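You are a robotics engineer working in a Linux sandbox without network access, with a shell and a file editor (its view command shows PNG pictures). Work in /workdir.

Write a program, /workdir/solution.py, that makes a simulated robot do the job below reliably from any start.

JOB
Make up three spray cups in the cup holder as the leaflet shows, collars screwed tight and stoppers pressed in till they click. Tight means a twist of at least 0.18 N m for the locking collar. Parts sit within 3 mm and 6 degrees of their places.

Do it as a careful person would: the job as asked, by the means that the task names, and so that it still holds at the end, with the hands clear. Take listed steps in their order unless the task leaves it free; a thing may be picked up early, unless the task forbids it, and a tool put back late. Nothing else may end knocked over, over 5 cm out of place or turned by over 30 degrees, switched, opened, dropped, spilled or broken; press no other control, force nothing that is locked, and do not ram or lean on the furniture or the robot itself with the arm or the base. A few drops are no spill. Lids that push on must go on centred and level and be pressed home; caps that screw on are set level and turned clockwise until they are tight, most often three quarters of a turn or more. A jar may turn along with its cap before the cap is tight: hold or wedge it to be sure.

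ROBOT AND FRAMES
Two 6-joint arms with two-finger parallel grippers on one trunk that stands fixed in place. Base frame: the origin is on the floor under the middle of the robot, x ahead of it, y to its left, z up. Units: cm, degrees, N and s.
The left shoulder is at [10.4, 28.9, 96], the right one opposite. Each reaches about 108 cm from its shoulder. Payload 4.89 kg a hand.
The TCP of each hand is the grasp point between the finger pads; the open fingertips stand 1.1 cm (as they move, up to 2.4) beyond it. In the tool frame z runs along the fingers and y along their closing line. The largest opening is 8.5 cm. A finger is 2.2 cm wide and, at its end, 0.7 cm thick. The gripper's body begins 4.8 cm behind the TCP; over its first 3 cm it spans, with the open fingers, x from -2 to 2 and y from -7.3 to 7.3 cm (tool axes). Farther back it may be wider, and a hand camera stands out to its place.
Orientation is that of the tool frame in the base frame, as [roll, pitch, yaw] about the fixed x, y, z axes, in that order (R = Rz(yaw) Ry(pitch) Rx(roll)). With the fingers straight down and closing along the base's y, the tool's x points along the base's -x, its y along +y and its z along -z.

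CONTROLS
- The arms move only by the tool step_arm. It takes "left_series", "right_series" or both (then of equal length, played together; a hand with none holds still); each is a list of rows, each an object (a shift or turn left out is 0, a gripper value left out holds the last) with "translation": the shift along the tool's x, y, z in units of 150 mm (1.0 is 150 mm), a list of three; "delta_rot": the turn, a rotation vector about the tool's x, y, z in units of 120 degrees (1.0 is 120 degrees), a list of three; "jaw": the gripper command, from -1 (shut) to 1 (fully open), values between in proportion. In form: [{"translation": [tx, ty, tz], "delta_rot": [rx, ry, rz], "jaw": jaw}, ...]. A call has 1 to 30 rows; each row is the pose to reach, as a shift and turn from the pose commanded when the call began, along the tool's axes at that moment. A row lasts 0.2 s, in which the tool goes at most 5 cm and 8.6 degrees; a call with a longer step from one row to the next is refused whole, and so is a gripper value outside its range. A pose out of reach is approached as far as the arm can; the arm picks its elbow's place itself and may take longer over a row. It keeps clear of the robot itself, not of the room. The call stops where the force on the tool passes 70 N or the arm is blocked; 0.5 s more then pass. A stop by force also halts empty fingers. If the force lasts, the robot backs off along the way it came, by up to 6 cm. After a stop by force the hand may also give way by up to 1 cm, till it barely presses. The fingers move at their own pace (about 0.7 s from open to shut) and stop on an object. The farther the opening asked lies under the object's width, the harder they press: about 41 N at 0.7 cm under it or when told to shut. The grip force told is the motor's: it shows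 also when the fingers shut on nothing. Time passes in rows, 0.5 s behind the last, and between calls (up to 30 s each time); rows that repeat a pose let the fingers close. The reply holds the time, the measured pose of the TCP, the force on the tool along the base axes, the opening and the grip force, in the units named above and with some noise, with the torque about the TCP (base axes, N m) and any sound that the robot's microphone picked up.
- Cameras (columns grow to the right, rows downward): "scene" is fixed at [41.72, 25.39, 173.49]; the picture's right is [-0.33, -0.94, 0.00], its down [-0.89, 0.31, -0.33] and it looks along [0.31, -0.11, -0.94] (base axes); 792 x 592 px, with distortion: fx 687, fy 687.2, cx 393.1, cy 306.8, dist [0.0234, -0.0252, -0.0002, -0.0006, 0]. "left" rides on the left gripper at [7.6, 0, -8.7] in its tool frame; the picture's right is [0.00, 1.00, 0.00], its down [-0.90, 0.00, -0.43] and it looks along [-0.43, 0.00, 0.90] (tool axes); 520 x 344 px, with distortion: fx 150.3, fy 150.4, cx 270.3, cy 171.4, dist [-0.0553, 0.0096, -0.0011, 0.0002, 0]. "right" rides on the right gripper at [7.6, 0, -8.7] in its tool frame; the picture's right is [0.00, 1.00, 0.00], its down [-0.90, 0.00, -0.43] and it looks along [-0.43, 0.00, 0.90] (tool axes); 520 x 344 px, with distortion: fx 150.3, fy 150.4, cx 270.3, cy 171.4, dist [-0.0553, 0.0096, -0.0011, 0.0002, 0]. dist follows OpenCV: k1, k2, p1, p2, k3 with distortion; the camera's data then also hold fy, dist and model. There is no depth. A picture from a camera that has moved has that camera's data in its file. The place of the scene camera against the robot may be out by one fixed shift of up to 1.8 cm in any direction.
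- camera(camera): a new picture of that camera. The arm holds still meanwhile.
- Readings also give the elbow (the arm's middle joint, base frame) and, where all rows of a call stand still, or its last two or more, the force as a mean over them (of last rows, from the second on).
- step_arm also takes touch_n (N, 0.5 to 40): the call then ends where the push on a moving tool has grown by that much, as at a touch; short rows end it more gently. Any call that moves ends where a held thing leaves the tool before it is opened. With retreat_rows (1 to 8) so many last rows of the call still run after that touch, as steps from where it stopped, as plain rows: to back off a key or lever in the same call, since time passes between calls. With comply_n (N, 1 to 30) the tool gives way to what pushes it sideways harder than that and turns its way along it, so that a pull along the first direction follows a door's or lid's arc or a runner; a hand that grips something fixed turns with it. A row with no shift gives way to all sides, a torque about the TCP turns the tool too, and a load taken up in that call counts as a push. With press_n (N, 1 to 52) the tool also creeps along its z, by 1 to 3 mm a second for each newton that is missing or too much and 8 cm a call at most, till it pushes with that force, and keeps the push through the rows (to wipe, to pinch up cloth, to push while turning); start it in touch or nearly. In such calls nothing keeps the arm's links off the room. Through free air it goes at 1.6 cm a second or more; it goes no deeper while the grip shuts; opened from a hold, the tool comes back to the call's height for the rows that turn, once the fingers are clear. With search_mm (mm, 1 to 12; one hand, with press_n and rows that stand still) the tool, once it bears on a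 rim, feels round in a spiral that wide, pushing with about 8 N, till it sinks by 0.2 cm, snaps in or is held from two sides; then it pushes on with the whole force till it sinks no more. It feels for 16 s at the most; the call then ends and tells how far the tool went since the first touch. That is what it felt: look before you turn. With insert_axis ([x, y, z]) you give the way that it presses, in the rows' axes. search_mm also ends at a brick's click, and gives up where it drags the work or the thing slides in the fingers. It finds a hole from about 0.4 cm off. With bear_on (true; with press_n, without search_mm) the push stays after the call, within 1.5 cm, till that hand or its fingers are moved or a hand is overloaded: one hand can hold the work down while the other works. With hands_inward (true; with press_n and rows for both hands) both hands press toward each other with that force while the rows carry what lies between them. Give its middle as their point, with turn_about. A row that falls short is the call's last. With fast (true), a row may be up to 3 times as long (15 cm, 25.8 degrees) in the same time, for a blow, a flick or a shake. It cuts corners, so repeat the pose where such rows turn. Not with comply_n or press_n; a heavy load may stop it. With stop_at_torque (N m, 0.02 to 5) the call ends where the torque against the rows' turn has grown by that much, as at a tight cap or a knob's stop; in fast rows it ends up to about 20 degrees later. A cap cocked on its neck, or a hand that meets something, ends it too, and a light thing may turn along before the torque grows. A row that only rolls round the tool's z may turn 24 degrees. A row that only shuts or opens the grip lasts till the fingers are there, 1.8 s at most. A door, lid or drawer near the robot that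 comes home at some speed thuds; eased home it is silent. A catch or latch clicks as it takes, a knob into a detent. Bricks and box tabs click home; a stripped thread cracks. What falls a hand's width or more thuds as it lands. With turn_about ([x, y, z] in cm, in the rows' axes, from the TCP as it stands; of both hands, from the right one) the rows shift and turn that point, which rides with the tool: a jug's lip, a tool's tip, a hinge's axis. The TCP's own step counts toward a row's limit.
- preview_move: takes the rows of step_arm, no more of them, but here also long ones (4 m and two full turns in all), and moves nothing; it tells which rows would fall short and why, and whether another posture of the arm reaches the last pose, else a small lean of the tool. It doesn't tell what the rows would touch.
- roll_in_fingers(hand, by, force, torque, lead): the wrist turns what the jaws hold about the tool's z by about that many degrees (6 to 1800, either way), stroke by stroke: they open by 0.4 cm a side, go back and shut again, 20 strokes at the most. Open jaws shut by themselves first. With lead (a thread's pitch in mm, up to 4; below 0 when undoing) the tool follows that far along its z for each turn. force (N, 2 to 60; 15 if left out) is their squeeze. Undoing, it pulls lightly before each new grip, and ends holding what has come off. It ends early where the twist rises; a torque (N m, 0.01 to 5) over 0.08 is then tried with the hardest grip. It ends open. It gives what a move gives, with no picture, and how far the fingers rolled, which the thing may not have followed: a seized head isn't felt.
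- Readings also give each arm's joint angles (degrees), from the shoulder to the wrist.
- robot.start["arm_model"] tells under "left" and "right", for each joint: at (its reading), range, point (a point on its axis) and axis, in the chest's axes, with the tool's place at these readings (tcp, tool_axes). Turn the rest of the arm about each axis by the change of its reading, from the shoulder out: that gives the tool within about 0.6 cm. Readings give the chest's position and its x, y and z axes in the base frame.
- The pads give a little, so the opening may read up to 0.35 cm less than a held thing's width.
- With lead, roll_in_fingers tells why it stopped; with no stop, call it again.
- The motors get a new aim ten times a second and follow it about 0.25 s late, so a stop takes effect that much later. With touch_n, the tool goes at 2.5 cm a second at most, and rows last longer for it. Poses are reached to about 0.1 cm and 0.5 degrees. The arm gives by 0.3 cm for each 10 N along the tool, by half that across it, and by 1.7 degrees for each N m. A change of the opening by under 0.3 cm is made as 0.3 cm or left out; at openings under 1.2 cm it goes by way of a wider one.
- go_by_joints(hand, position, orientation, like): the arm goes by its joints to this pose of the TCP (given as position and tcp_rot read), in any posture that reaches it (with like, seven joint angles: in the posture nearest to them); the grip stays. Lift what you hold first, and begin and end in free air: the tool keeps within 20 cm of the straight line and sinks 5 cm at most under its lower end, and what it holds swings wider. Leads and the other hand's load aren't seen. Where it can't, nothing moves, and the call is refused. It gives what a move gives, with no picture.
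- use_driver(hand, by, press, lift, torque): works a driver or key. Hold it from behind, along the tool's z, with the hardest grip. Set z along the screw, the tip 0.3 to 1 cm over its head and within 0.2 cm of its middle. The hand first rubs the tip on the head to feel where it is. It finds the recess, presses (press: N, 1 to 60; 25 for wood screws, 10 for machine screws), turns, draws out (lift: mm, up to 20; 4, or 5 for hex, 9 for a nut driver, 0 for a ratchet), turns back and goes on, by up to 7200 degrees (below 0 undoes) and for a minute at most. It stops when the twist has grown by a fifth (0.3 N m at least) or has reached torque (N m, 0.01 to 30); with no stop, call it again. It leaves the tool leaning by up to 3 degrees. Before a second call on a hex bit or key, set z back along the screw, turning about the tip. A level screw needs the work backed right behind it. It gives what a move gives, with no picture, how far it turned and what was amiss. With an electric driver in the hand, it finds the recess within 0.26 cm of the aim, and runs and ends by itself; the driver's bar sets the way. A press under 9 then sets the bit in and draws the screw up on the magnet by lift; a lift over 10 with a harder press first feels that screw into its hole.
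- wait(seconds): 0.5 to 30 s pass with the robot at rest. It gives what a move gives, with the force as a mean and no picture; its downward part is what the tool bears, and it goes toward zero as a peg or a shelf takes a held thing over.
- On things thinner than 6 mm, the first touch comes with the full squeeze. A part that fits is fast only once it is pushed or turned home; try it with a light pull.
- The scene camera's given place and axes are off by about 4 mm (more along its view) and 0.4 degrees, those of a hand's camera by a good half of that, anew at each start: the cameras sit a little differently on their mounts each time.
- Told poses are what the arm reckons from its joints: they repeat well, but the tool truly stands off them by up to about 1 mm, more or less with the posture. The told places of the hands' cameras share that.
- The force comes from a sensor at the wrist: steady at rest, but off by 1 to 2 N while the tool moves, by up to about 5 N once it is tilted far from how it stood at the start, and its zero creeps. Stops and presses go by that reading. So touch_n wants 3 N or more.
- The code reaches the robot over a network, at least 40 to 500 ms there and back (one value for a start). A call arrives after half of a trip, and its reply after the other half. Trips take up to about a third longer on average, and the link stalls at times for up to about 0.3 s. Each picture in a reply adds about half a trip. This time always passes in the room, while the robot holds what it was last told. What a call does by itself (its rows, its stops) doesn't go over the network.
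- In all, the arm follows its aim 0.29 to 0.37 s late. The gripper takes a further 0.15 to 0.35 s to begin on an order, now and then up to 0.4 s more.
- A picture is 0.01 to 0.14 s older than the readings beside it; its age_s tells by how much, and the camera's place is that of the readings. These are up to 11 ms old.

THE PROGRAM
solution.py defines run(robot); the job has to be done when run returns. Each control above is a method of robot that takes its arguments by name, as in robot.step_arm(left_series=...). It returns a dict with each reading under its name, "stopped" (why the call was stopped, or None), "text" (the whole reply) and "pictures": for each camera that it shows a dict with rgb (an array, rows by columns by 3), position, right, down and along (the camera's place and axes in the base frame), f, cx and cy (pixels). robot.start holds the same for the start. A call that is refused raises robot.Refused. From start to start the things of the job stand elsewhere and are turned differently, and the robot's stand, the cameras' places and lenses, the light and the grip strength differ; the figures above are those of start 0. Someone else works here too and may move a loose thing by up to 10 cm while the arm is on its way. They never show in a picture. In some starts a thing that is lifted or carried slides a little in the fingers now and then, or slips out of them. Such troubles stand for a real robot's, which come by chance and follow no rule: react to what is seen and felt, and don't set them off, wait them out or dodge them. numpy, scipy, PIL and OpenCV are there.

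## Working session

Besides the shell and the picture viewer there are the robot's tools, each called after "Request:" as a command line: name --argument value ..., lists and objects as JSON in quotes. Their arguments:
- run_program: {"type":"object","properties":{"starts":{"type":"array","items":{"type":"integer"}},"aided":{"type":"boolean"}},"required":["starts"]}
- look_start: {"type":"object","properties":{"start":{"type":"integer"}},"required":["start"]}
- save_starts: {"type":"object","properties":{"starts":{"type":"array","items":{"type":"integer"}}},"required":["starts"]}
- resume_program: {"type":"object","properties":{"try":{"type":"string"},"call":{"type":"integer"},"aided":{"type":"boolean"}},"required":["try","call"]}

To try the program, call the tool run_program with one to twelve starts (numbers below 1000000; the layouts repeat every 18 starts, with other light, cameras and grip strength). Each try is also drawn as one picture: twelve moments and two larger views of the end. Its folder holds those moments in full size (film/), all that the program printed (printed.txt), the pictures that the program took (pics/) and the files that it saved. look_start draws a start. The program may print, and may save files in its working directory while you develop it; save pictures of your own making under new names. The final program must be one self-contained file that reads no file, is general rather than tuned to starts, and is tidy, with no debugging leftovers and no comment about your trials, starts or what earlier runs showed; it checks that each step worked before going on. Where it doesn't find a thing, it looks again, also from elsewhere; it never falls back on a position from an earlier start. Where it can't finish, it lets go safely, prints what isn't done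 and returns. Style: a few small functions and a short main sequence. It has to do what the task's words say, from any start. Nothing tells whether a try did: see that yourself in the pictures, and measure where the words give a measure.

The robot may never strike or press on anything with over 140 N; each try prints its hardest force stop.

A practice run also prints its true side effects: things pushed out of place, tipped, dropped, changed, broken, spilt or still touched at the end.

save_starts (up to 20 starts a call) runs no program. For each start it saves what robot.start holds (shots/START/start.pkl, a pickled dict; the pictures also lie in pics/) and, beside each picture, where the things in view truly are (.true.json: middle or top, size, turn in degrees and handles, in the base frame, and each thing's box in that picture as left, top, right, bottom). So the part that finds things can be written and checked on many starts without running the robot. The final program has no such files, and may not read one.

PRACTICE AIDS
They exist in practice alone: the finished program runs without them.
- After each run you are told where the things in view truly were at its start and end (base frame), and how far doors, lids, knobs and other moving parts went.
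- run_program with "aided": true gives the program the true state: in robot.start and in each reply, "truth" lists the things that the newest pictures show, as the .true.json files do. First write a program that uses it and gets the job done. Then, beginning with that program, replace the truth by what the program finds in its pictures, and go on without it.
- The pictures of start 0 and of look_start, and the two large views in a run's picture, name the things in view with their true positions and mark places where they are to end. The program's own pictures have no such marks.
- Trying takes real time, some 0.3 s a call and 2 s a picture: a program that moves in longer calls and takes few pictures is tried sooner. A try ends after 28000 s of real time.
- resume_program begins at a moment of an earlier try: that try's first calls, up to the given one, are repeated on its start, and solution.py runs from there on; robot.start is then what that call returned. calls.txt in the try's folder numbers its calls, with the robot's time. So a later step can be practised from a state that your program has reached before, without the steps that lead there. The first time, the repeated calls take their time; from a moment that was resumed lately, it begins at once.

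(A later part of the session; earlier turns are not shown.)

Request:
run_program --starts '[306,272,309,310,311,312,313,314,315,316,318,324]' --aided true

```text
start 306: the program ran to its end; ended at 1302 s after 584 calls; force stops 0; side effects: none; picture: runs/029_start306/film.png
truly, at the start (base frame, cm): outer cup middle [74.8, 45.2, 78.8], turned -90.0 degrees; cup liner middle [83.2, 45.1, 78.6], turned -90.0 degrees; strainer lid middle [72.7, -10.7, 77.0], turned -90.0 degrees; outer cup middle [71.1, 37.5, 78.8], turned 26.0 degrees; cup liner middle [83.2, 37.0, 78.6], turned -90.0 degrees; strainer lid middle [72.7, -19.5, 77.0], turned -90.0 degrees; outer cup middle [73.5, 25.3, 78.8], turned 21.0 degrees; cup liner middle [85.8, 26.6, 78.6], turned 65.0 degrees; strainer lid middle [69.5, -28.7, 77.0], turned -21.0 degrees; locking collar middle [81.3, -10.7, 76.0], turned -90.0 degrees; spout stopper middle [88.0, -8.7, 76.1], turned 167.0 degrees; locking collar middle [81.3, -19.5, 76.0], turned -90.0 degrees; spout stopper middle [88.3, -19.5, 76.4], turned -90.0 degrees; locking collar middle [79.4, -27.9, 76.0], turned 180.0 degrees; spout stopper middle [88.3, -28.3, 76.4], turned -90.0 degrees; lid board middle [79.9, -19.5, 75.0], turned -90.0 degrees
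truly, at the end (base frame, cm): outer cup middle [83.0, 17.9, 78.6], turned 138.0 degrees; cup liner middle [82.8, 9.0, 78.9], turned 70.0 degrees; strainer lid middle [83.0, 17.9, 83.4], turned 156.0 degrees; outer cup middle [82.8, 9.0, 78.6], turned 164.0 degrees; cup liner middle [83.0, 17.8, 78.9], turned 84.0 degrees; strainer lid middle [82.8, 9.0, 83.4], turned 171.0 degrees; outer cup middle [83.0, 0.1, 78.6], turned -114.0 degrees; cup liner middle [83.0, 0.1, 78.9], turned -94.0 degrees; strainer lid middle [83.0, 0.1, 83.4], turned -123.0 degrees; locking collar middle [83.0, 0.1, 82.2], turned -179.0 degrees; spout stopper middle [83.0, 0.1, 85.6], turned 160.0 degrees; locking collar middle [82.8, 9.0, 82.2], turned 146.0 degrees; spout stopper middle [82.8, 9.0, 85.6], turned -63.0 degrees; locking collar middle [83.0, 17.9, 82.2], turned 76.0 degrees; spout stopper middle [83.0, 17.9, 85.6], turned -65.0 degrees; cup board middle [79.0, 37.1, 74.6], turned -90.0 degrees
lid 2: the lid is not in the fingers as it should be

start 272: the program ran to its end; ended at 1361 s after 610 calls; force stops 0; side effects: none; picture: runs/029_start272/film.png
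truly, at the start (base frame, cm): outer cup middle [52.9, 41.7, 76.3], turned 92.0 degrees; cup liner middle [71.9, 42.1, 78.6], turned 91.0 degrees; strainer lid middle [57.7, -15.7, 77.0], turned -90.0 degrees; outer cup middle [61.8, 30.5, 78.8], turned -88.0 degrees; cup liner middle [72.4, 31.3, 78.6], turned -173.0 degrees; strainer lid middle [58.4, -26.3, 77.0], turned -146.0 degrees; outer cup middle [59.5, 21.7, 78.8], turned 126.0 degrees; cup liner middle [71.2, 24.5, 78.6], turned 95.0 degrees; strainer lid middle [56.3, -36.4, 77.0], turned -122.0 degrees; locking collar middle [66.3, -15.7, 76.0], turned -90.0 degrees; spout stopper middle [73.3, -15.7, 76.4], turned -90.0 degrees; locking collar middle [66.3, -24.5, 76.0], turned -90.0 degrees; spout stopper middle [73.3, -24.5, 76.4], turned -90.0 degrees; locking collar middle [66.3, -33.3, 76.0], turned -90.0 degrees; spout stopper middle [74.2, -39.4, 74.9], turned -175.0 degrees; cup board middle [66.0, 30.7, 74.6], turned -88.0 degrees
truly, at the end (base frame, cm): outer cup middle [68.0, 12.7, 78.6], turned -26.0 degrees; cup liner middle [68.0, -4.8, 78.9], turned -86.0 degrees; strainer lid middle [68.0, -4.8, 83.4], turned 159.0 degrees; outer cup middle [68.0, -4.7, 78.6], turned 109.0 degrees; cup liner middle [67.9, 3.9, 78.9], turned -37.0 degrees; strainer lid middle [68.0, 12.6, 83.4], turned 121.0 degrees; outer cup middle [68.0, 3.9, 78.6], turned -46.0 degrees; cup liner middle [68.0, 12.7, 78.9], turned -62.0 degrees; strainer lid middle [67.9, 3.9, 83.4], turned 148.0 degrees; locking collar middle [68.0, 12.7, 82.2], turned 146.0 degrees; spout stopper middle [67.9, 3.9, 85.6], turned -70.0 degrees; locking collar middle [68.0, -4.7, 82.2], turned -147.0 degrees; spout stopper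 middle [68.0, 12.6, 85.6], turned -69.0 degrees; locking collar middle [68.0, 3.9, 82.2], turned -111.0 degrees; spout stopper middle [68.0, -4.8, 85.6], turned 78.0 degrees; lid board middle [64.9, -24.5, 75.0], turned -90.0 degrees
cup 1: the cup is not in the fingers as it should be

start 309: the program ran to its end; ended at 1184 s after 536 calls; force stops 0; side effects: none; picture: runs/029_start309/film.png
truly, at the start (base frame, cm): outer cup middle [54.1, 43.9, 76.3], turned 71.0 degrees; cup liner middle [71.9, 42.7, 78.6], turned -156.0 degrees; strainer lid middle [58.1, -13.4, 77.0], turned 138.0 degrees; outer cup middle [62.1, 32.4, 78.8], turned -96.0 degrees; cup liner middle [70.4, 31.5, 78.6], turned -96.0 degrees; strainer lid middle [57.7, -24.5, 77.0], turned -90.0 degrees; outer cup middle [60.8, 21.9, 78.8], turned -1.0 degrees; cup liner middle [71.7, 24.9, 78.6], turned 79.0 degrees; strainer lid middle [53.7, -38.6, 76.4], turned -88.0 degrees; locking collar middle [68.0, -16.9, 76.0], turned 88.0 degrees; spout stopper middle [73.3, -15.7, 76.4], turned -90.0 degrees; locking collar middle [65.1, -24.4, 76.0], turned -172.0 degrees; spout stopper middle [73.3, -24.5, 76.4], turned -90.0 degrees; locking collar middle [65.9, -36.1, 76.0], turned -112.0 degrees; spout stopper middle [78.2, -32.0, 74.9], turned -12.0 degrees; cup board middle [66.3, 32.0, 74.6], turned -96.0 degrees
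truly, at the end (base frame, cm): outer cup middle [67.9, 12.7, 78.6], turned -68.0 degrees; cup liner middle [68.0, -4.7, 78.9], turned 27.0 degrees; strainer lid middle [67.9, 3.9, 83.4], turned 13.0 degrees; outer cup middle [68.0, -4.7, 78.6], turned 88.0 degrees; cup liner middle [67.9, 12.7, 78.9], turned 99.0 degrees; strainer lid middle [67.9, 12.7, 83.4], turned 172.0 degrees; outer cup middle [67.9, 4.0, 78.6], turned -178.0 degrees; cup liner middle [67.9, 3.9, 78.9], turned -34.0 degrees; strainer lid middle [68.1, -4.7, 83.4], turned -85.0 degrees; locking collar middle [68.0, -4.7, 82.2], turned 11.0 degrees; spout stopper middle [67.9, 3.9, 85.6], turned -68.0 degrees; locking collar middle [67.9, 4.0, 82.2], turned 75.0 degrees; spout stopper middle [67.9, 12.7, 85.6], turned -66.0 degrees; locking collar middle [67.9, 12.7, 82.2], turned -154.0 degrees; spout stopper middle [68.1, -4.7, 85.6], turned -133.0 degrees; lid board middle [64.9, -24.6, 75.0], turned -90.0 degrees

start 310: the program ran to its end; ended at 1715 s after 902 calls; force stops 0; side effects: none; picture: runs/029_start310/film.png
truly, at the start (base frame, cm): outer cup middle [69.5, 37.7, 78.8], turned -150.0 degrees; cup liner middle [82.5, 35.9, 76.1], turned -80.0 degrees; strainer lid middle [62.9, -18.8, 77.0], turned 167.0 degrees; outer cup middle [64.7, 27.0, 78.8], turned -90.0 degrees; cup liner middle [76.6, 27.5, 78.6], turned -69.0 degrees; strainer lid middle [62.7, -29.5, 77.0], turned -90.0 degrees; outer cup middle [63.4, 9.5, 76.3], turned -11.0 degrees; cup liner middle [75.4, 17.4, 78.6], turned -146.0 degrees; strainer lid middle [60.4, -43.3, 76.5], turned -76.0 degrees; locking collar middle [71.3, -20.7, 76.0], turned -90.0 degrees; spout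 stopper middle [78.3, -20.7, 76.4], turned -90.0 degrees; locking collar middle [72.4, -30.3, 76.0], turned 104.0 degrees; spout stopper middle [78.1, -27.0, 76.1], turned 168.0 degrees; locking collar middle [74.5, -41.7, 76.0], turned -118.0 degrees; spout stopper middle [80.8, -38.6, 76.1], turned -102.0 degrees; cup board middle [68.9, 27.0, 74.6], turned -90.0 degrees
truly, at the end (base frame, cm): outer cup middle [73.0, -9.7, 78.6], turned 49.0 degrees; cup liner middle [73.0, 7.8, 78.9], turned 63.0 degrees; strainer lid middle [73.0, -0.9, 83.4], turned 54.0 degrees; outer cup middle [72.9, -0.9, 78.6], turned 94.0 degrees; cup liner middle [73.0, -9.7, 78.9], turned 125.0 degrees; strainer lid middle [73.0, 7.8, 83.4], turned 175.0 degrees; outer cup middle [72.9, 7.8, 78.6], turned -143.0 degrees; cup liner middle [72.9, -0.9, 78.9], turned 55.0 degrees; strainer lid middle [73.0, -9.8, 83.4], turned -80.0 degrees; locking collar middle [72.9, -0.9, 82.2], turned -160.0 degrees; spout stopper middle [73.0, 7.8, 85.6], turned -65.0 degrees; locking collar middle [72.9, 7.8, 82.2], turned 23.0 degrees; spout stopper middle [73.0, -0.9, 85.6], turned -167.0 degrees; locking collar middle [73.0, -9.7, 82.2], turned 161.0 degrees; spout stopper middle [78.5, 1.1, 74.9], turned 171.0 degrees; cup board middle [68.9, 27.0, 74.6], turned -90.0 degrees
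collar 3: a part is no longer where it was
stopper 1: the part slipped out
stopper 1: no way to bring a stopper to the holder
stopper 1: no way to bring a stopper to the holder
stopper 1: no way to bring a stopper to the holder
stopper 1: no way to bring a stopper to the holder
stopper 1: no way to bring a stopper to the holder
stopper 1: no way to bring a stopper to the holder
stopper 1: no way to bring a stopper to the holder
Stopped: stopper 1 could not be put in place. Not done: stopper 1

start 311: the program ran to its end; ended at 1316 s after 583 calls; force stops 0; side effects: none; picture: runs/029_start311/film.png
truly, at the start (base frame, cm): outer cup middle [54.7, 35.1, 78.8], turned -90.0 degrees; cup liner middle [65.4, 34.8, 78.6], turned -36.0 degrees; strainer lid middle [52.7, -20.7, 77.0], turned -90.0 degrees; outer cup middle [54.7, 27.0, 78.8], turned -90.0 degrees; cup liner middle [73.7, 25.9, 76.1], turned -101.0 degrees; strainer lid middle [54.0, -29.9, 77.0], turned -74.0 degrees; outer cup middle [54.6, 16.6, 78.8], turned -179.0 degrees; cup liner middle [61.5, 16.2, 78.6], turned 170.0 degrees; strainer lid middle [51.5, -41.8, 77.0], turned -87.0 degrees; locking collar middle [62.2, -18.5, 76.0], turned 171.0 degrees; spout stopper middle [66.8, -25.0, 76.1], turned -46.0 degrees; locking collar middle [61.3, -29.5, 76.0], turned -90.0 degrees; spout stopper middle [68.3, -29.5, 76.4], turned -90.0 degrees; locking collar middle [60.8, -41.3, 76.0], turned 35.0 degrees; spout stopper middle [73.5, -41.2, 74.9], turned 111.0 degrees; cup board middle [58.9, 27.0, 74.6], turned -90.0 degrees
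truly, at the end (base frame, cm): outer cup middle [62.9, 7.7, 78.6], turned 88.0 degrees; cup liner middle [62.9, -9.9, 78.9], turned 153.0 degrees; strainer lid middle [62.9, -9.9, 83.4], turned 160.0 degrees; outer cup middle [63.0, -1.0, 78.6], turned 156.0 degrees; cup liner middle [62.9, 7.7, 78.9], turned 36.0 degrees; strainer lid middle [63.0, -1.0, 83.4], turned -173.0 degrees; outer cup middle [62.9, -9.8, 78.6], turned 44.0 degrees; cup liner middle [63.1, -1.0, 78.9], turned 61.0 degrees; strainer lid middle [62.9, 7.7, 83.4], turned -157.0 degrees; locking collar middle [62.9, -9.8, 82.2], turned 80.0 degrees; spout stopper middle [63.0, -1.0, 85.6], turned 174.0 degrees; locking collar middle [63.0, -1.0, 82.2], turned -177.0 degrees; spout stopper middle [62.9, 7.7, 85.6], turned 1.0 degrees; locking collar middle [62.9, 7.7, 82.2], turned -10.0 degrees; spout stopper middle [62.9, -9.9, 85.6], turned -77.0 degrees; cup board middle [58.9, 27.0, 74.6], turned -90.0 degrees
cup 3: a part is no longer where it was

start 312: the program ran to its end; ended at 1411 s after 637 calls; force stops 0; side effects: none; picture: runs/029_start312/film.png
truly, at the start (base frame, cm): outer cup middle [70.6, 48.5, 76.3], turned 0.0 degrees; cup liner middle [78.1, 40.1, 78.6], turned -90.0 degrees; strainer lid middle [67.8, -17.1, 77.0], turned -87.0 degrees; outer cup middle [73.6, 31.1, 78.8], turned 2.0 degrees; cup liner middle [81.5, 31.9, 78.6], turned -96.0 degrees; strainer lid middle [68.2, -25.9, 77.0], turned -87.0 degrees; outer cup middle [66.1, 29.4, 78.8], turned 91.0 degrees; cup liner middle [85.9, 24.4, 76.1], turned -90.0 degrees; strainer lid middle [63.5, -35.8, 76.5], turned 14.0 degrees; locking collar middle [76.4, -16.7,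 76.0], turned -87.0 degrees; spout stopper middle [81.9, -13.8, 76.1], turned 127.0 degrees; locking collar middle [76.8, -25.5, 76.0], turned -87.0 degrees; spout stopper middle [82.3, -21.3, 76.1], turned -79.0 degrees; locking collar middle [77.2, -34.3, 76.0], turned -87.0 degrees; spout stopper middle [88.1, -38.2, 74.9], turned -67.0 degrees; cup board middle [73.9, 32.0, 74.6], turned -90.0 degrees
truly, at the end (base frame, cm): outer cup middle [77.9, 12.7, 78.6], turned 40.0 degrees; cup liner middle [77.9, 3.9, 78.9], turned 98.0 degrees; strainer lid middle [78.0, 3.9, 83.4], turned 159.0 degrees; outer cup middle [77.9, 3.9, 78.6], turned 159.0 degrees; cup liner middle [78.0, -4.8, 78.9], turned 114.0 degrees; strainer lid middle [78.1, -4.7, 83.4], turned 165.0 degrees; outer cup middle [78.0, -4.8, 78.6], turned -50.0 degrees; cup liner middle [77.9, 12.6, 78.9], turned -28.0 degrees; strainer lid middle [77.9, 12.7, 83.4], turned 100.0 degrees; locking collar middle [77.9, 3.9, 82.2], turned 155.0 degrees; spout stopper middle [78.0, 3.9, 85.6], turned 170.0 degrees; locking collar middle [78.0, -4.8, 82.2], turned -149.0 degrees; spout stopper middle [77.9, 12.7, 85.6], turned -149.0 degrees; locking collar middle [77.9, 12.7, 82.2], turned 159.0 degrees; spout stopper middle [78.1, -4.7, 85.6], turned -62.0 degrees; lid board middle [75.4, -25.6, 75.0], turned -87.0 degrees
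lid 3: the lid is not in the fingers as it should be

start 313: the program ran to its end; ended at 1445 s after 644 calls; force stops 0; side effects: none; picture: runs/029_start313/film.png
truly, at the start (base frame, cm): outer cup middle [69.6, 35.7, 78.8], turned 75.0 degrees; cup liner middle [78.7, 43.4, 76.1], turned -17.0 degrees; strainer lid middle [62.7, -20.7, 77.0], turned -90.0 degrees; outer cup middle [64.8, 27.3, 78.8], turned -131.0 degrees; cup liner middle [75.4, 26.4, 78.6], turned -99.0 degrees; strainer lid middle [63.6, -28.3, 77.0], turned 166.0 degrees; outer cup middle [63.3, 13.6, 77.6], turned 137.0 degrees; cup liner middle [74.1, 18.4, 78.6], turned -99.0 degrees; strainer lid middle [62.7, -38.3, 77.0], turned -90.0 degrees; locking collar middle [71.3, -20.7, 76.0], turned -90.0 degrees; spout stopper middle [76.5, -23.9, 76.1], turned 128.0 degrees; locking collar middle [71.3, -29.5, 76.0], turned -90.0 degrees; spout stopper middle [78.3, -31.7, 76.1], turned 19.0 degrees; locking collar middle [71.3, -38.3, 76.0], turned -90.0 degrees; spout stopper middle [82.4, -37.2, 74.9], turned -14.0 degrees; lid board middle [69.9, -29.5, 75.0], turned -90.0 degrees
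truly, at the end (base frame, cm): outer cup middle [73.0, 7.8, 78.6], turned -110.0 degrees; cup liner middle [73.0, 7.8, 78.9], turned 47.0 degrees; strainer lid middle [73.0, -9.7, 83.4], turned 151.0 degrees; outer cup middle [72.9, -0.9, 78.6], turned 28.0 degrees; cup liner middle [73.0, -9.7, 78.9], turned 48.0 degrees; strainer lid middle [72.9, -0.9, 83.4], turned 55.0 degrees; outer cup middle [73.0, -9.7, 78.6], turned 0.0 degrees; cup liner middle [72.9, -0.9, 78.9], turned 100.0 degrees; strainer lid middle [73.0, 7.8, 83.4], turned -177.0 degrees; locking collar middle [73.0, 7.8, 82.2], turned 110.0 degrees; spout stopper middle [73.0, 7.8, 85.6], turned 70.0 degrees; locking collar middle [72.9, -0.9, 82.2], turned -172.0 degrees; spout stopper middle [72.9, -0.9, 85.6], turned 171.0 degrees; locking collar middle [73.0, -9.7, 82.2], turned -150.0 degrees; spout stopper middle [73.0, -9.7, 85.6], turned 95.0 degrees; lid board middle [69.9, -29.5, 75.0], turned -90.0 degrees
collar 3: the collar is not in the fingers as it should be

start 314: the program ran to its end; ended at 1033 s after 535 calls; force stops 0; side effects: none; picture: runs/029_start314/film.png
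truly, at the start (base frame, cm): outer cup middle [64.7, 40.1, 78.8], turned -90.0 degrees; cup liner middle [81.1, 41.3, 76.1], turned -97.0 degrees; strainer lid middle [62.7, -15.7, 77.0], turned -90.0 degrees; outer cup middle [64.7, 32.0, 78.8], turned -90.0 degrees; cup liner middle [82.2, 31.4, 76.1], turned 116.0 degrees; strainer lid middle [62.9, -25.5, 77.0], turned 96.0 degrees; outer cup middle [63.7, 16.6, 77.6], turned 162.0 degrees; cup liner middle [73.1, 23.9, 78.6], turned -90.0 degrees; strainer lid middle [60.2, -38.4, 76.4], turned -77.0 degrees; locking collar middle [71.3, -15.7, 76.0], turned -90.0 degrees; spout stopper middle [77.6, -20.1, 76.1], turned -51.0 degrees; locking collar middle [71.3, -24.5, 76.0], turned -90.0 degrees; spout stopper middle [78.3, -24.5, 76.4], turned -90.0 degrees; locking collar middle [72.2, -36.5, 76.0], turned -176.0 degrees; spout stopper middle [78.3, -33.3, 76.4], turned -90.0 degrees; lid board middle [69.9, -24.5, 75.0], turned -90.0 degrees
truly, at the end (base frame, cm): outer cup middle [72.8, 3.9, 78.6], turned 145.0 degrees; cup liner middle [72.9, 3.9, 78.9], turned 90.0 degrees; strainer lid middle [62.7, -15.7, 77.0], turned -90.0 degrees; outer cup middle [72.9, 12.9, 78.6], turned -107.0 degrees; cup liner middle [72.5, 8.5, 80.8], turned 100.0 degrees; strainer lid middle [62.9, -25.5, 77.0], turned 96.0 degrees; outer cup middle [72.8, -4.8, 78.6], turned 144.0 degrees; cup liner middle [72.9, -4.8, 78.9], turned -128.0 degrees; strainer lid middle [60.2, -38.4, 76.4], turned -77.0 degrees; locking collar middle [71.3, -15.7, 76.0], turned -90.0 degrees; spout stopper middle [77.6, -20.1, 76.1], turned -51.0 degrees; locking collar middle [71.3, -24.5, 76.0], turned -90.0 degrees; spout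 stopper middle [78.3, -24.5, 76.4], turned -90.0 degrees; locking collar middle [72.2, -36.5, 76.0], turned -176.0 degrees; spout stopper middle [78.3, -33.3, 76.4], turned -90.0 degrees; cup board middle [68.9, 32.0, 74.6], turned -90.0 degrees
liner 2: stopped in row 15 (left hand): the held thing left the tool; the commanded pose is now the measured one
liner 3: stopped in row 2 (left hand): the held thing left the tool; the commanded pose is now the measured one
liner 3: no way to bring a liner to the holder
liner 3: no way to bring a liner to the holder
liner 3: no way to bring a liner to the holder
liner 3: no way to bring a liner to the holder
liner 3: no way to bring a liner to the holder
liner 3: no way to bring a liner to the holder
liner 3: no way to bring a liner to the holder
Stopped: liner 3 could not be put in place. Not done: liner 3, lid 3, lid 2, lid 1, collar 3, collar 2, collar 1, stopper 3, stopper 2, stopper 1

start 315: the program ran to its end; ended at 1156 s after 529 calls; force stops 0; side effects: none; picture: runs/029_start315/film.png
truly, at the start (base frame, cm): outer cup middle [59.7, 40.1, 78.8], turned -90.0 degrees; cup liner middle [71.2, 39.5, 78.6], turned 62.0 degrees; strainer lid middle [57.7, -15.7, 77.0], turned -90.0 degrees; outer cup middle [59.7, 32.0, 78.8], turned -90.0 degrees; cup liner middle [72.1, 31.2, 78.6], turned -88.0 degrees; strainer lid middle [57.6, -23.7, 77.0], turned 39.0 degrees; outer cup middle [55.7, 22.6, 78.8], turned -39.0 degrees; cup liner middle [68.1, 23.9, 78.6], turned -90.0 degrees; strainer lid middle [54.6, -35.3, 77.0], turned -146.0 degrees; locking collar middle [67.2, -15.6, 76.0], turned -3.0 degrees; spout stopper middle [73.3, -15.7, 76.4], turned -90.0 degrees; locking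 collar middle [66.3, -24.5, 76.0], turned -90.0 degrees; spout stopper middle [73.3, -24.5, 76.4], turned -90.0 degrees; locking collar middle [66.3, -33.3, 76.0], turned -90.0 degrees; spout stopper middle [73.3, -33.3, 76.4], turned -90.0 degrees; lid board middle [64.9, -24.5, 75.0], turned -90.0 degrees
truly, at the end (base frame, cm): outer cup middle [67.9, 3.9, 78.6], turned 22.0 degrees; cup liner middle [67.9, 12.7, 78.9], turned -99.0 degrees; strainer lid middle [68.0, -4.7, 83.4], turned 151.0 degrees; outer cup middle [67.9, 12.8, 78.6], turned 85.0 degrees; cup liner middle [68.0, 3.9, 78.9], turned 160.0 degrees; strainer lid middle [67.9, 3.9, 83.4], turned -58.0 degrees; outer cup middle [68.0, -4.7, 78.6], turned 153.0 degrees; cup liner middle [68.0, -4.7, 78.9], turned 74.0 degrees; strainer lid middle [67.8, 12.7, 83.4], turned 130.0 degrees; locking collar middle [67.9, 12.8, 82.2], turned -112.0 degrees; spout stopper middle [67.9, 3.9, 85.6], turned -74.0 degrees; locking collar middle [68.0, -4.7, 82.2], turned -162.0 degrees; spout stopper middle [68.0, -4.7, 85.6], turned -76.0 degrees; locking collar middle [67.9, 3.9, 82.2], turned -112.0 degrees; spout stopper middle [67.8, 12.7, 85.6], turned -53.0 degrees; cup board middle [63.9, 32.0, 74.6], turned -90.0 degrees
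liner 3: a part is no longer where it was

start 316: the program ran to its end; ended at 1235 s after 539 calls; force stops 0; side effects: none; picture: runs/029_start316/film.png
truly, at the start (base frame, cm): outer cup middle [70.6, 38.6, 78.8], turned -52.0 degrees; cup liner middle [80.4, 37.8, 78.6], turned -13.0 degrees; strainer lid middle [67.7, -20.7, 77.0], turned -90.0 degrees; outer cup middle [71.2, 22.2, 78.8], turned 114.0 degrees; cup liner middle [67.4, 13.1, 77.4], turned -9.0 degrees; strainer lid middle [67.7, -29.5, 77.0], turned -90.0 degrees; outer cup middle [81.4, 18.6, 78.8], turned 179.0 degrees; cup liner middle [79.8, 26.2, 78.6], turned 57.0 degrees; strainer lid middle [66.1, -41.6, 77.0], turned 156.0 degrees; locking collar middle [76.3, -20.7, 76.0], turned -90.0 degrees; spout stopper middle [83.3, -20.7, 76.4], turned -90.0 degrees; locking collar middle [76.3, -29.5, 76.0], turned -90.0 degrees; spout stopper middle [82.1, -27.8, 76.1], turned 63.0 degrees; locking collar middle [77.9, -39.6, 76.0], turned 37.0 degrees; spout stopper middle [83.6, -43.1, 75.2], turned -179.0 degrees; cup board middle [74.8, 27.7, 74.6], turned -93.0 degrees
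truly, at the end (base frame, cm): outer cup middle [78.0, -1.0, 78.6], turned 126.0 degrees; cup liner middle [78.0, -1.0, 78.9], turned 169.0 degrees; strainer lid middle [78.0, -9.9, 83.4], turned 146.0 degrees; outer cup middle [78.0, -9.9, 78.6], turned -28.0 degrees; cup liner middle [78.0, -9.9, 78.9], turned -153.0 degrees; strainer lid middle [78.0, 7.8, 83.4], turned 169.0 degrees; outer cup middle [77.9, 7.7, 78.6], turned 52.0 degrees; cup liner middle [78.0, 7.8, 78.9], turned -99.0 degrees; strainer lid middle [78.0, -1.0, 83.4], turned 69.0 degrees; locking collar middle [78.0, -1.0, 82.2], turned -179.0 degrees; spout stopper middle [78.0, 7.8, 85.6], turned -72.0 degrees; locking collar middle [78.0, -9.9, 82.2], turned -153.0 degrees; spout stopper middle [78.0, -9.9, 85.6], turned -157.0 degrees; locking collar middle [77.9, 7.7, 82.2], turned -39.0 degrees; spout stopper middle [78.0, -1.0, 85.6], turned -82.0 degrees; cup board middle [74.8, 27.7, 74.6], turned -93.0 degrees

start 318: the program ran to its end; ended at 1446 s after 616 calls; force stops 0; side effects: none; picture: runs/029_start318/film.png
truly, at the start (base frame, cm): outer cup middle [70.0, 49.0, 76.3], turned 10.0 degrees; cup liner middle [82.0, 43.5, 78.6], turned 5.0 degrees; strainer lid middle [72.8, -18.8, 77.0], turned 14.0 degrees; outer cup middle [71.7, 32.8, 78.8], turned -99.0 degrees; cup liner middle [93.4, 31.4, 76.1], turned -86.0 degrees; strainer lid middle [72.1, -26.9, 77.0], turned -173.0 degrees; outer cup middle [70.8, 23.9, 78.8], turned -61.0 degrees; cup liner middle [86.6, 23.3, 78.6], turned -179.0 degrees; strainer lid middle [70.5, -38.4, 76.5], turned 40.0 degrees; locking collar middle [81.3, -15.7, 76.0], turned -90.0 degrees; spout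 stopper middle [88.3, -15.7, 76.4], turned -90.0 degrees; locking collar middle [81.3, -24.5, 76.0], turned -90.0 degrees; spout stopper middle [88.3, -24.5, 76.4], turned -90.0 degrees; locking collar middle [80.2, -36.8, 76.0], turned 75.0 degrees; spout stopper middle [93.5, -15.1, 74.9], turned 80.0 degrees; lid board middle [79.9, -24.5, 75.0], turned -90.0 degrees
truly, at the end (base frame, cm): outer cup middle [83.0, 12.8, 78.6], turned 105.0 degrees; cup liner middle [83.0, -4.7, 78.9], turned -162.0 degrees; strainer lid middle [83.0, 12.7, 83.4], turned -84.0 degrees; outer cup middle [83.0, 4.0, 78.6], turned 78.0 degrees; cup liner middle [83.0, 12.7, 78.9], turned 61.0 degrees; strainer lid middle [83.0, 4.0, 83.4], turned 81.0 degrees; outer cup middle [82.9, -4.7, 78.6], turned 112.0 degrees; cup liner middle [83.0, 4.0, 78.9], turned 8.0 degrees; strainer lid middle [83.0, -4.7, 83.4], turned 36.0 degrees; locking collar middle [82.9, -4.7, 82.2], turned 170.0 degrees; spout stopper middle [83.0, 12.7, 85.6], turned -67.0 degrees; locking collar middle [83.0, 4.0, 82.2], turned 163.0 degrees; spout stopper middle [83.0, 4.0, 85.6], turned -72.0 degrees; locking collar middle [83.0, 12.8, 82.2], turned 10.0 degrees; spout stopper middle [83.0, -4.7, 85.6], turned 167.0 degrees; cup board middle [78.9, 32.0, 74.6], turned -90.0 degrees
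liner 1: the top of the stack is not as it should be

start 324: the program ran to its end; ended at 1492 s after 623 calls; force stops 0; side effects: none; picture: runs/029_start324/film.png
truly, at the start (base frame, cm): outer cup middle [74.8, 45.2, 78.8], turned -90.0 degrees; cup liner middle [83.2, 45.1, 78.6], turned -90.0 degrees; strainer lid middle [72.7, -10.7, 77.0], turned -90.0 degrees; outer cup middle [71.1, 37.5, 78.8], turned 26.0 degrees; cup liner middle [83.2, 37.0, 78.6], turned -90.0 degrees; strainer lid middle [72.7, -19.5, 77.0], turned -90.0 degrees; outer cup middle [73.5, 25.3, 78.8], turned 21.0 degrees; cup liner middle [85.8, 26.6, 78.6], turned 65.0 degrees; strainer lid middle [69.5, -28.7, 77.0], turned -21.0 degrees; locking collar middle [81.3, -10.7, 76.0], turned -90.0 degrees; spout stopper middle [88.0, -8.7, 76.1], turned 167.0 degrees; locking collar middle [81.3, -19.5, 76.0], turned -90.0 degrees; spout stopper middle [88.3, -19.5, 76.4], turned -90.0 degrees; locking collar middle [79.4, -27.9, 76.0], turned 180.0 degrees; spout stopper middle [88.3, -28.3, 76.4], turned -90.0 degrees; lid board middle [79.9, -19.5, 75.0], turned -90.0 degrees
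truly, at the end (base frame, cm): outer cup middle [83.0, 17.7, 78.6], turned 128.0 degrees; cup liner middle [83.0, 9.0, 78.9], turned 52.0 degrees; strainer lid middle [82.9, 17.8, 83.4], turned 164.0 degrees; outer cup middle [83.0, 9.0, 78.6], turned -150.0 degrees; cup liner middle [83.0, 17.8, 78.9], turned 92.0 degrees; strainer lid middle [83.0, 9.0, 83.4], turned 170.0 degrees; outer cup middle [82.9, 0.3, 78.6], turned -122.0 degrees; cup liner middle [83.0, 0.3, 78.9], turned -92.0 degrees; strainer lid middle [82.9, 0.3, 83.4], turned -128.0 degrees; locking collar middle [82.9, 0.3, 82.2], turned 174.0 degrees; spout stopper middle [82.9, 0.3, 85.6], turned -10.0 degrees; locking collar middle [83.0, 9.0, 82.2], turned 154.0 degrees; spout stopper middle [83.0, 9.0, 85.6], turned -66.0 degrees; locking collar middle [83.0, 17.7, 82.2], turned 73.0 degrees; spout stopper middle [82.9, 17.8, 85.6], turned -55.0 degrees; cup board middle [79.0, 37.1, 74.6], turned -90.0 degrees
lid 2: a part is no longer where it was
stopper 1: stopped in row 2 (right hand): the held thing left the tool; the commanded pose is now the measured one
```

```bash
cd /workdir && for s in 310 314; do echo == $s; grep -n -B16 -A14 -m2 -E "PRINT.*(slipped|left the tool)" runs/029_start$s/log.txt | cut -c1-230 | grep -v "^[0-9]*-[0-9]* camera" | head -70; grep -E "^#.*(FOUND|STRAY|UNSEEN|GHOST)" runs/029_start$s/log.txt | tail -5; done; grep -B9 "top of the stack" runs/029_start318/log.txt | cut -c1-200
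```

```text
== 310
932-726 t1448.8 r2413 R 2  [71.13, -10.06, 89.25] [179.5, 45.2, -160.7] F [-1.0, 1.1, 0.1] M [-0.2, -0.06, -0.16] o 1.37 32.0
934-# t1449 c727 load err [-0.21 -0.13  0.09] tilt 0/7
935-728 t1451.1 r2421 R 12 {'touch_n': 4} [71.2, -10.05, 88.61] [179.5, 45.2, -160.7] F [-1.5, 1.5, 1.1] M [-0.24, -0.07, -0.2] o 1.37 31.7 stopped in row 8 (right hand): the force on the tool changed by as much as was asked; the 
936-# t1451 c728 lowered short 0.86 F [-1.5  1.5  1.1] BLOCKED
937-729 t1452.4 r2423 R 3  [71.17, -10.06, 89.31] [179.5, 45.2, -160.7] F [-1.1, 1.5, 0.0] M [-0.24, -0.07, -0.22] o 1.37 32.0
938-730 t1453.5 r2424 R 2  [71.3, -10.62, 89.31] [-179.8, 45.1, -159.7] F [-1.5, 1.6, 0.2] M [-0.25, -0.08, -0.22] o 1.37 31.6
940-# t1454 c731 load err [-0.14 -0.19  0.05] tilt 0/7
941-732 t1456.2 r2432 R 13 {'touch_n': 4} [71.24, -10.59, 88.56] [-179.7, 45.3, -159.7] F [-1.2, 1.4, 0.6] M [-0.21, -0.08, -0.18] o 1.37 31.6 stopped in row 8 (right hand): the force on the tool changed by as much as was asked; t
942-# t1456 c732 lowered short 0.82 F [-1.2  1.4  0.6] BLOCKED
943-733 t1457.7 r2436 R 3  [71.24, -10.52, 89.27] [-179.9, 44.9, -159.9] F [-1.3, 1.4, -0.1] M [-0.2, -0.11, -0.2] o 0.48 0.0 heard: thud stopped in row 3 (right hand): the held thing left the tool; the commanded pose is now the m
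944-734 t1458.7 r2438 R 2  [70.91, -10.12, 89.25] [-179.9, 44.9, -159.8] F [-1.2, 1.2, 0.1] M [-0.2, -0.07, -0.18] o 0.48 0.0
946-# t1459 c735 load err [-0.24 -8.49  1.58] tilt 0/0
947-736 t1462.0 r2443 R 12 {'touch_n': 4} [70.92, -10.07, 87.52] [179.4, 45.0, -160.3] F [-1.7, 1.6, 0.5] M [-0.24, -0.09, -0.22] o 0.48 0.0
948:# t1462 c736 PRINT stopper 1: the part slipped out
949-737 t1464.7 r2445 L 4  [62.68, 36.94, 97.98] [179.9, 0.1, 180.0] F [0.9, -1.4, 0.5] M [0.16, 0.08, -0.03] o 1.2 0.0
950-738 t1466.6 r2446 R 4  [70.9, -10.08, 87.52] [179.6, 45.5, -160.2] F [-1.4, 1.8, 0.3] M [-0.27, -0.08, -0.24] o 1.68 0.1
951-739 t1468.9 r2448 R 1 {'touch_n': 15} [68.24, -11.12, 90.29] [179.6, 45.5, -160.2] F [-0.7, 1.7, 0.0] M [-0.24, -0.03, -0.21] o 1.68 0.0
952-740 t1470.7 r2449 R 1  [68.24, -11.12, 90.29] [179.6, 45.5, -160.2] F [-0.7, 1.6, -0.3] M [-0.22, -0.05, -0.2] o 7.03 0.1
953-741 t1473.1 r2451 R 8  [80.0, -12.36, 92.29] [180.0, -0.3, 159.7] F [-1.0, 0.4, 0.0] M [-0.04, -0.15, 0.0] o 7.03 0.1
955-743 t1475.5 r2453 R 7  [62.98, -38.94, 97.98] [-179.7, 0.2, -179.7] F [-0.5, 0.4, 0.4] M [-0.07, -0.07, 0.01] o 7.03 0.1
956-744 t1477.2 r2455 L 1  [62.69, 36.92, 97.97] [179.9, 0.0, 180.0] F [0.6, -1.3, 0.1] M [0.14, 0.04, -0.03] o 8.51 0.2
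957-745 t1479.8 r2456 L 5  [66.83, 18.09, 95.99] [180.0, -0.1, -179.9] F [0.4, -0.8, 0.1] M [0.08, 0.02, -0.04] o 8.51 0.0
959-747 t1482.5 r2460 L 5  [66.71, 36.81, 96.04] [180.0, -0.1, -179.9] F [0.4, -0.8, 0.2] M [0.07, 0.02, -0.03] o 8.51 0.1
961-749 t1484.8 r2462 L 3  [77.8, 37.02, 96.13] [-180.0, 0.4, 179.6] F [0.7, -1.5, 0.1] M [0.18, 0.05, -0.03] o 8.51 0.0
# t1646 c856 STRAY spout stopper [ 5.66  2.09 74.9 ] err [-0.06 -0.06  0.07] tilt 99/99 0.49
# t1682 c879 FOUND cup:0 liner:0 lid:0 collar:0 stopper:1 sock 3 minmatch 0.48
# t1682 c879 STRAY spout stopper [ 5.66  2.09 74.9 ] err [-0.09 -0.07  0.06] tilt 99/99 0.48
# t1715 c902 FOUND cup:0 liner:0 lid:0 collar:0 stopper:1 sock 3 minmatch 0.48
# t1715 c902 STRAY spout stopper [ 5.66  2.09 74.9 ] err [-0.07 -0.09  0.06] tilt 99/99 0.48
== 314
171-141 t281.0 r403 L 1  [76.53, 1.63, 88.49] [-179.9, -0.2, -119.8] F [-0.2, -0.2, -0.1] M [0.04, -0.04, 0.0] o 7.08 0.0
172-142 t284.6 r407 L 10  [88.52, 43.7, 88.81] [179.6, 0.2, -160.2] F [-0.3, -0.2, 0.2] M [0.01, -0.04, 0.02] o 7.08 0.1
173-143 t288.2 r412 L 2 {'touch_n': 15} [88.38, 43.98, 83.59] [179.8, -0.3, -160.2] F [-0.3, -0.5, -0.2] M [0.07, -0.04, 0.02] o 7.08 0.1
175-145 t289.9 r414 L 1  [88.39, 43.96, 85.49] [179.9, -0.2, -160.0] F [-0.8, -0.7, -0.4] M [0.1, -0.12, 0.01] o 6.55 0.1
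176-146 t291.2 r416 L 3  [81.74, 41.21, 85.44] [-180.0, 0.0, -178.4] F [-0.2, 0.1, 0.2] M [0.0, -0.02, 0.01] o 6.55 0.0
177-147 t293.1 r417 L 1 {'touch_n': 15} [81.82, 41.26, 82.32] [180.0, -0.9, -178.3] F [-0.1, -0.2, 0.4] M [0.03, -0.03, 0.02] o 6.55 0.0
179-# t293 c148 approach True 0.63 err [ 0.08 -0.07  0.02] tilt 84/84
180-149 t295.1 r420 L 1  [81.73, 41.24, 81.3] [-180.0, -0.2, -178.8] F [-0.1, 0.0, 0.3] M [0.0, -0.01, 0.02] o 4.95 0.1
181-150 t297.8 r424 L 10 {'touch_n': 6} [81.76, 41.23, 77.32] [-180.0, -0.2, -178.8] F [-0.1, -0.3, 0.1] M [0.03, -0.01, 0.01] o 4.95 0.0
182-151 t299.7 r428 L 4  [81.77, 41.24, 77.36] [-180.0, -0.2, -178.8] F [0.4, -0.3, 1.2] M [0.06, 0.0, 0.01] o 3.75 10.3
183-152 t301.0 r430 L 3  [81.72, 41.24, 79.32] [-180.0, -0.2, -178.8] F [0.0, -0.2, -0.4] M [0.03, -0.02, 0.0] o 3.75 10.6
184-# t301 c152 picked 0.15 10.6
185-153 t302.1 r432 L 2  [81.69, 41.25, 86.97] [-180.0, -0.3, -178.8] F [-0.4, -0.1, -0.5] M [0.02, -0.05, 0.01] o 3.75 10.8
186-154 t305.5 r438 L 15  [66.2, 18.37, 87.09] [179.6, -0.1, 70.8] F [-0.6, -0.3, 0.1] M [0.03, -0.07, 0.02] o 3.33 0.0 stopped in row 15 (left hand): the held thing left the tool; the commanded pose is now the measured one
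187:# t306 c154 PRINT liner 2: stopped in row 15 (left hand): the held thing left the tool; the commanded pose is now the measured one
188-155 t307.4 r440 L 4  [66.18, 18.36, 87.08] [179.6, -0.1, 70.7] F [-0.1, 0.1, 0.2] M [-0.02, -0.01, 0.01] o 4.53 0.0
189-156 t309.7 r442 L 1 {'touch_n': 15} [66.17, 18.34, 91.06] [179.6, -0.1, 70.7] F [-0.4, 0.0, -0.3] M [0.01, -0.06, 0.01] o 4.53 0.1
190-157 t311.1 r443 L 1  [66.17, 18.33, 91.06] [179.6, -0.1, 70.7] F [-0.3, -0.3, 0.2] M [0.05, -0.05, 0.01] o 7.0 0.1
191-158 t318.8 r451 L 20 {'touch_n': 15} [79.46, 7.72, 87.71] [179.8, 0.1, -150.1] F [-0.2, -0.1, 0.2] M [0.0, -0.04, 0.01] o 7.0 0.0
193-160 t320.8 r455 L 6  [80.33, 11.35, 87.66] [180.0, 0.1, 170.1] F [-0.4, -0.4, 0.0] M [0.05, -0.06, 0.01] o 7.0 0.0
195-162 t322.5 r457 L 1  [80.33, 11.34, 87.67] [180.0, 0.1, 170.2] F [-0.3, -0.7, 0.3] M [0.1, -0.07, 0.02] o 8.53 0.1
196-163 t324.3 r459 L 5  [66.77, 22.95, 96.04] [-179.9, 0.2, -179.9] F [-0.2, -0.7, -0.2] M [0.11, -0.03, 0.0] o 8.53 0.1
198-165 t326.2 r462 L 5  [66.89, 41.85, 95.96] [-179.8, -0.3, 180.0] F [-0.3, -0.8, 0.1] M [0.12, -0.05, 0.01] o 8.53 0.2
200-167 t327.8 r464 L 3  [77.89, 41.85, 95.96] [179.9, 0.1, -180.0] F [-0.3, -0.5, -0.2] M [0.05, -0.06, 0.01] o 8.53 0.0
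--
252-210 t427.9 r610 L 2 {'touch_n': 15} [87.24, 37.11, 83.64] [179.7, 0.0, -129.6] F [-0.3, -0.6, 0.3] M [0.08, -0.06, 0.02] o 7.05 0.1
254-212 t429.6 r613 L 1  [87.23, 37.12, 85.47] [179.7, 0.0, -129.6] F [-0.3, 0.0, 0.4] M [0.0, -0.06, 0.01] o 6.65 0.1
255-213 t431.7 r615 L 7  [82.9, 31.3, 85.56] [179.9, -0.2, 178.9] F [-0.2, 0.4, 0.2] M [-0.04, -0.03, 0.0] o 6.65 0.1
256-214 t433.7 r617 L 1 {'touch_n': 15} [82.77, 31.29, 82.21] [179.9, -0.3, 179.0] F [-0.3, -0.1, 0.0] M [0.02, -0.06, 0.02] o 6.65 0.1
258-# t434 c215 approach True 0.51 err [ 0.05 -0.05  0.03] tilt 84/84
259-216 t435.7 r620 L 1  [82.86, 31.38, 81.36] [-179.7, -0.6, 179.0] F [0.1, -0.2, 0.8] M [0.03, 0.01, 0.02] o 5.05 0.1
260-217 t438.6 r622 L 11 {'touch_n': 6} [82.81, 31.26, 77.33] [179.9, -0.2, 179.0] F [0.1, -0.3, 0.5] M [0.05, 0.01, 0.03] o 5.05 0.1
261-218 t440.7 r625 L 4  [82.76, 31.31, 77.38] [180.0, -0.1, 179.0] F [0.9, -1.5, 3.0] M [0.07, -0.03, 0.02] o 3.75 12.1
262-219 t442.0 r628 L 3  [82.79, 31.27, 79.34] [179.9, -0.2, 179.0] F [0.0, -0.1, -0.1] M [0.01, 0.0, 0.01] o 3.73 11.7
263-# t442 c219 picked 0.13 11.7
264-220 t443.1 r630 L 2  [82.77, 31.31, 86.92] [180.0, -0.3, 179.0] F [-0.3, -0.1, -0.2] M [0.01, -0.05, 0.01] o 3.73 11.3
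265-221 t448.0 r641 L 21  [63.57, 13.73, 86.98] [179.8, -0.7, 15.8] F [0.0, -0.3, -0.1] M [0.03, 0.01, 0.01] o 3.73 11.7
266-222 t449.1 r643 L 2  [61.78, 12.04, 86.88] [-179.8, -0.4, -0.1] F [0.3, 0.3, -0.2] M [-0.04, 0.04, 0.0] o 3.73 11.7
267-223 t452.6 r651 L 2 {'touch_n': 15} [61.87, 11.96, 79.48] [179.9, -0.6, 0.0] F [-0.3, 0.0, 0.6] M [0.0, -0.05, 0.01] o 3.33 0.1 stopped in row 2 (left hand): the held thing left the tool; the commanded pose is now the measured
268:# t453 c223 PRINT liner 3: stopped in row 2 (left hand): the held thing left the tool; the commanded pose is now the measured one
269-224 t454.7 r654 L 4  [61.87, 11.96, 79.45] [179.9, -0.6, 0.0] F [-0.2, -0.3, 0.1] M [0.04, -0.04, 0.02] o 4.53 0.0
270-225 t457.0 r657 L 1 {'touch_n': 15} [61.84, 11.99, 83.48] [179.9, -0.6, 0.0] F [0.0, 0.1, 0.0] M [-0.02, 0.0, 0.01] o 4.53 0.1
271-226 t458.6 r660 L 1  [61.79, 12.01, 85.51] [179.9, -0.6, 0.0] F [-0.2, -0.2, 0.1] M [0.03, -0.03, 0.01] o 7.0 0.0
272-227 t463.7 r668 L 22  [79.57, 11.3, 87.58] [-180.0, 0.0, 162.8] F [-0.3, -0.4, 0.2] M [0.06, -0.05, 0.02] o 7.0 0.0
273-228 t464.6 r669 L 1  [80.34, 11.34, 87.67] [-180.0, 0.0, 170.1] F [-0.4, 0.0, 0.2] M [0.0, -0.06, 0.02] o 7.0 0.1
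275-230 t466.2 r672 L 1  [80.34, 11.33, 87.68] [-180.0, 0.1, 170.1] F [-0.7, 0.1, -0.1] M [-0.02, -0.12, 0.01] o 8.53 0.0
276-231 t467.9 r674 L 5  [66.88, 22.9, 96.02] [-179.9, 0.1, 179.7] F [0.0, -0.5, 0.1] M [0.07, -0.01, 0.01] o 8.53 0.2
278-233 t469.8 r676 L 5  [66.79, 41.96, 96.07] [180.0, 0.0, -179.9] F [0.1, 0.0, 0.3] M [0.01, 0.0, 0.02] o 8.53 0.1
280-235 t472.1 r680 L 3  [77.73, 41.89, 96.01] [179.9, -0.1, -179.9] F [-0.2, -0.4, 0.2] M [0.05, -0.04, 0.0] o 8.53 0.0
282-237 t473.9 r682 L 5  [77.86, 22.8, 95.97] [179.7, -0.1, -179.9] F [-0.4, -0.3, 0.1] M [0.04, -0.06, 0.02] o 8.53 0.0
# t945 c491 FOUND cup:0 liner:0 lid:3 collar:3 stopper:3 sock 2 minmatch 0.8
# t945 c491 UNSEEN cup liner [-0.37  4.57 80.8 ] 13
# t999 c513 FOUND cup:0 liner:0 lid:3 collar:3 stopper:3 sock 1 minmatch 0.5
# t1033 c535 FOUND cup:0 liner:0 lid:3 collar:3 stopper:3 sock 3 minmatch 0.72
# t1033 c535 UNSEEN cup liner [-0.37  4.57 80.8 ] 13
158 t331.7 r465 L 30 {'touch_n': 4} [82.44, -4.43, 87.15] [-180.0, 15.0, 140.3] F [0.4, -0.1, 0.6] M [0.0, 0.09, 0.03] o 4.51 7.4
159 t335.5 r469 L 15 {'touch_n': 4} [82.48, -4.5, 84.93] [179.5, 14.8, 140.2] F [0.4, -0.5, 0.8] M [0.08, 0.09, 0.0] o 4.51 7.6
# t336 c159 lowered short -0.23 F [ 0.4 -0.5  0.8] 
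160 t337.3 r472 L 4  [82.5, -4.45, 84.91] [179.5, 14.8, 140.2] F [0.6, -0.6, 0.4] M [0.08, 0.09, 0.01] o 5.89 0.2
161 t338.7 r474 L 3  [81.44, -3.66, 90.72] [179.5, 14.9, 140.2] F [0.3, -0.7, 0.3] M [0.09, 0.04, 0.02] o 5.89 0.1
162 t340.1 r474 L 1  [81.44, -3.67, 90.74] [179.5, 14.9, 140.2] F [0.2, -0.7, 0.0] M [0.08, 0.03, 0.03] o 7.07 0.1
163 t345.3 r481 L 22 {'touch_n': 15} [77.42, -0.24, 88.01] [-179.9, -1.2, -55.0] F [0.9, -0.9, -0.3] M [0.13, 0.14, 0.04] o 7.07 0.1
164 t346.6 r483 L 2 {'touch_n': 15} [77.07, 0.08, 87.68] [179.6, 0.0, -40.1] F [1.0, -0.8, 0.6] M [0.1, 0.11, 0.04] o 7.07 0.0
165 camera left shot 38
# t347 c165 PRINT liner 1: the top of the stack is not as it should be
```

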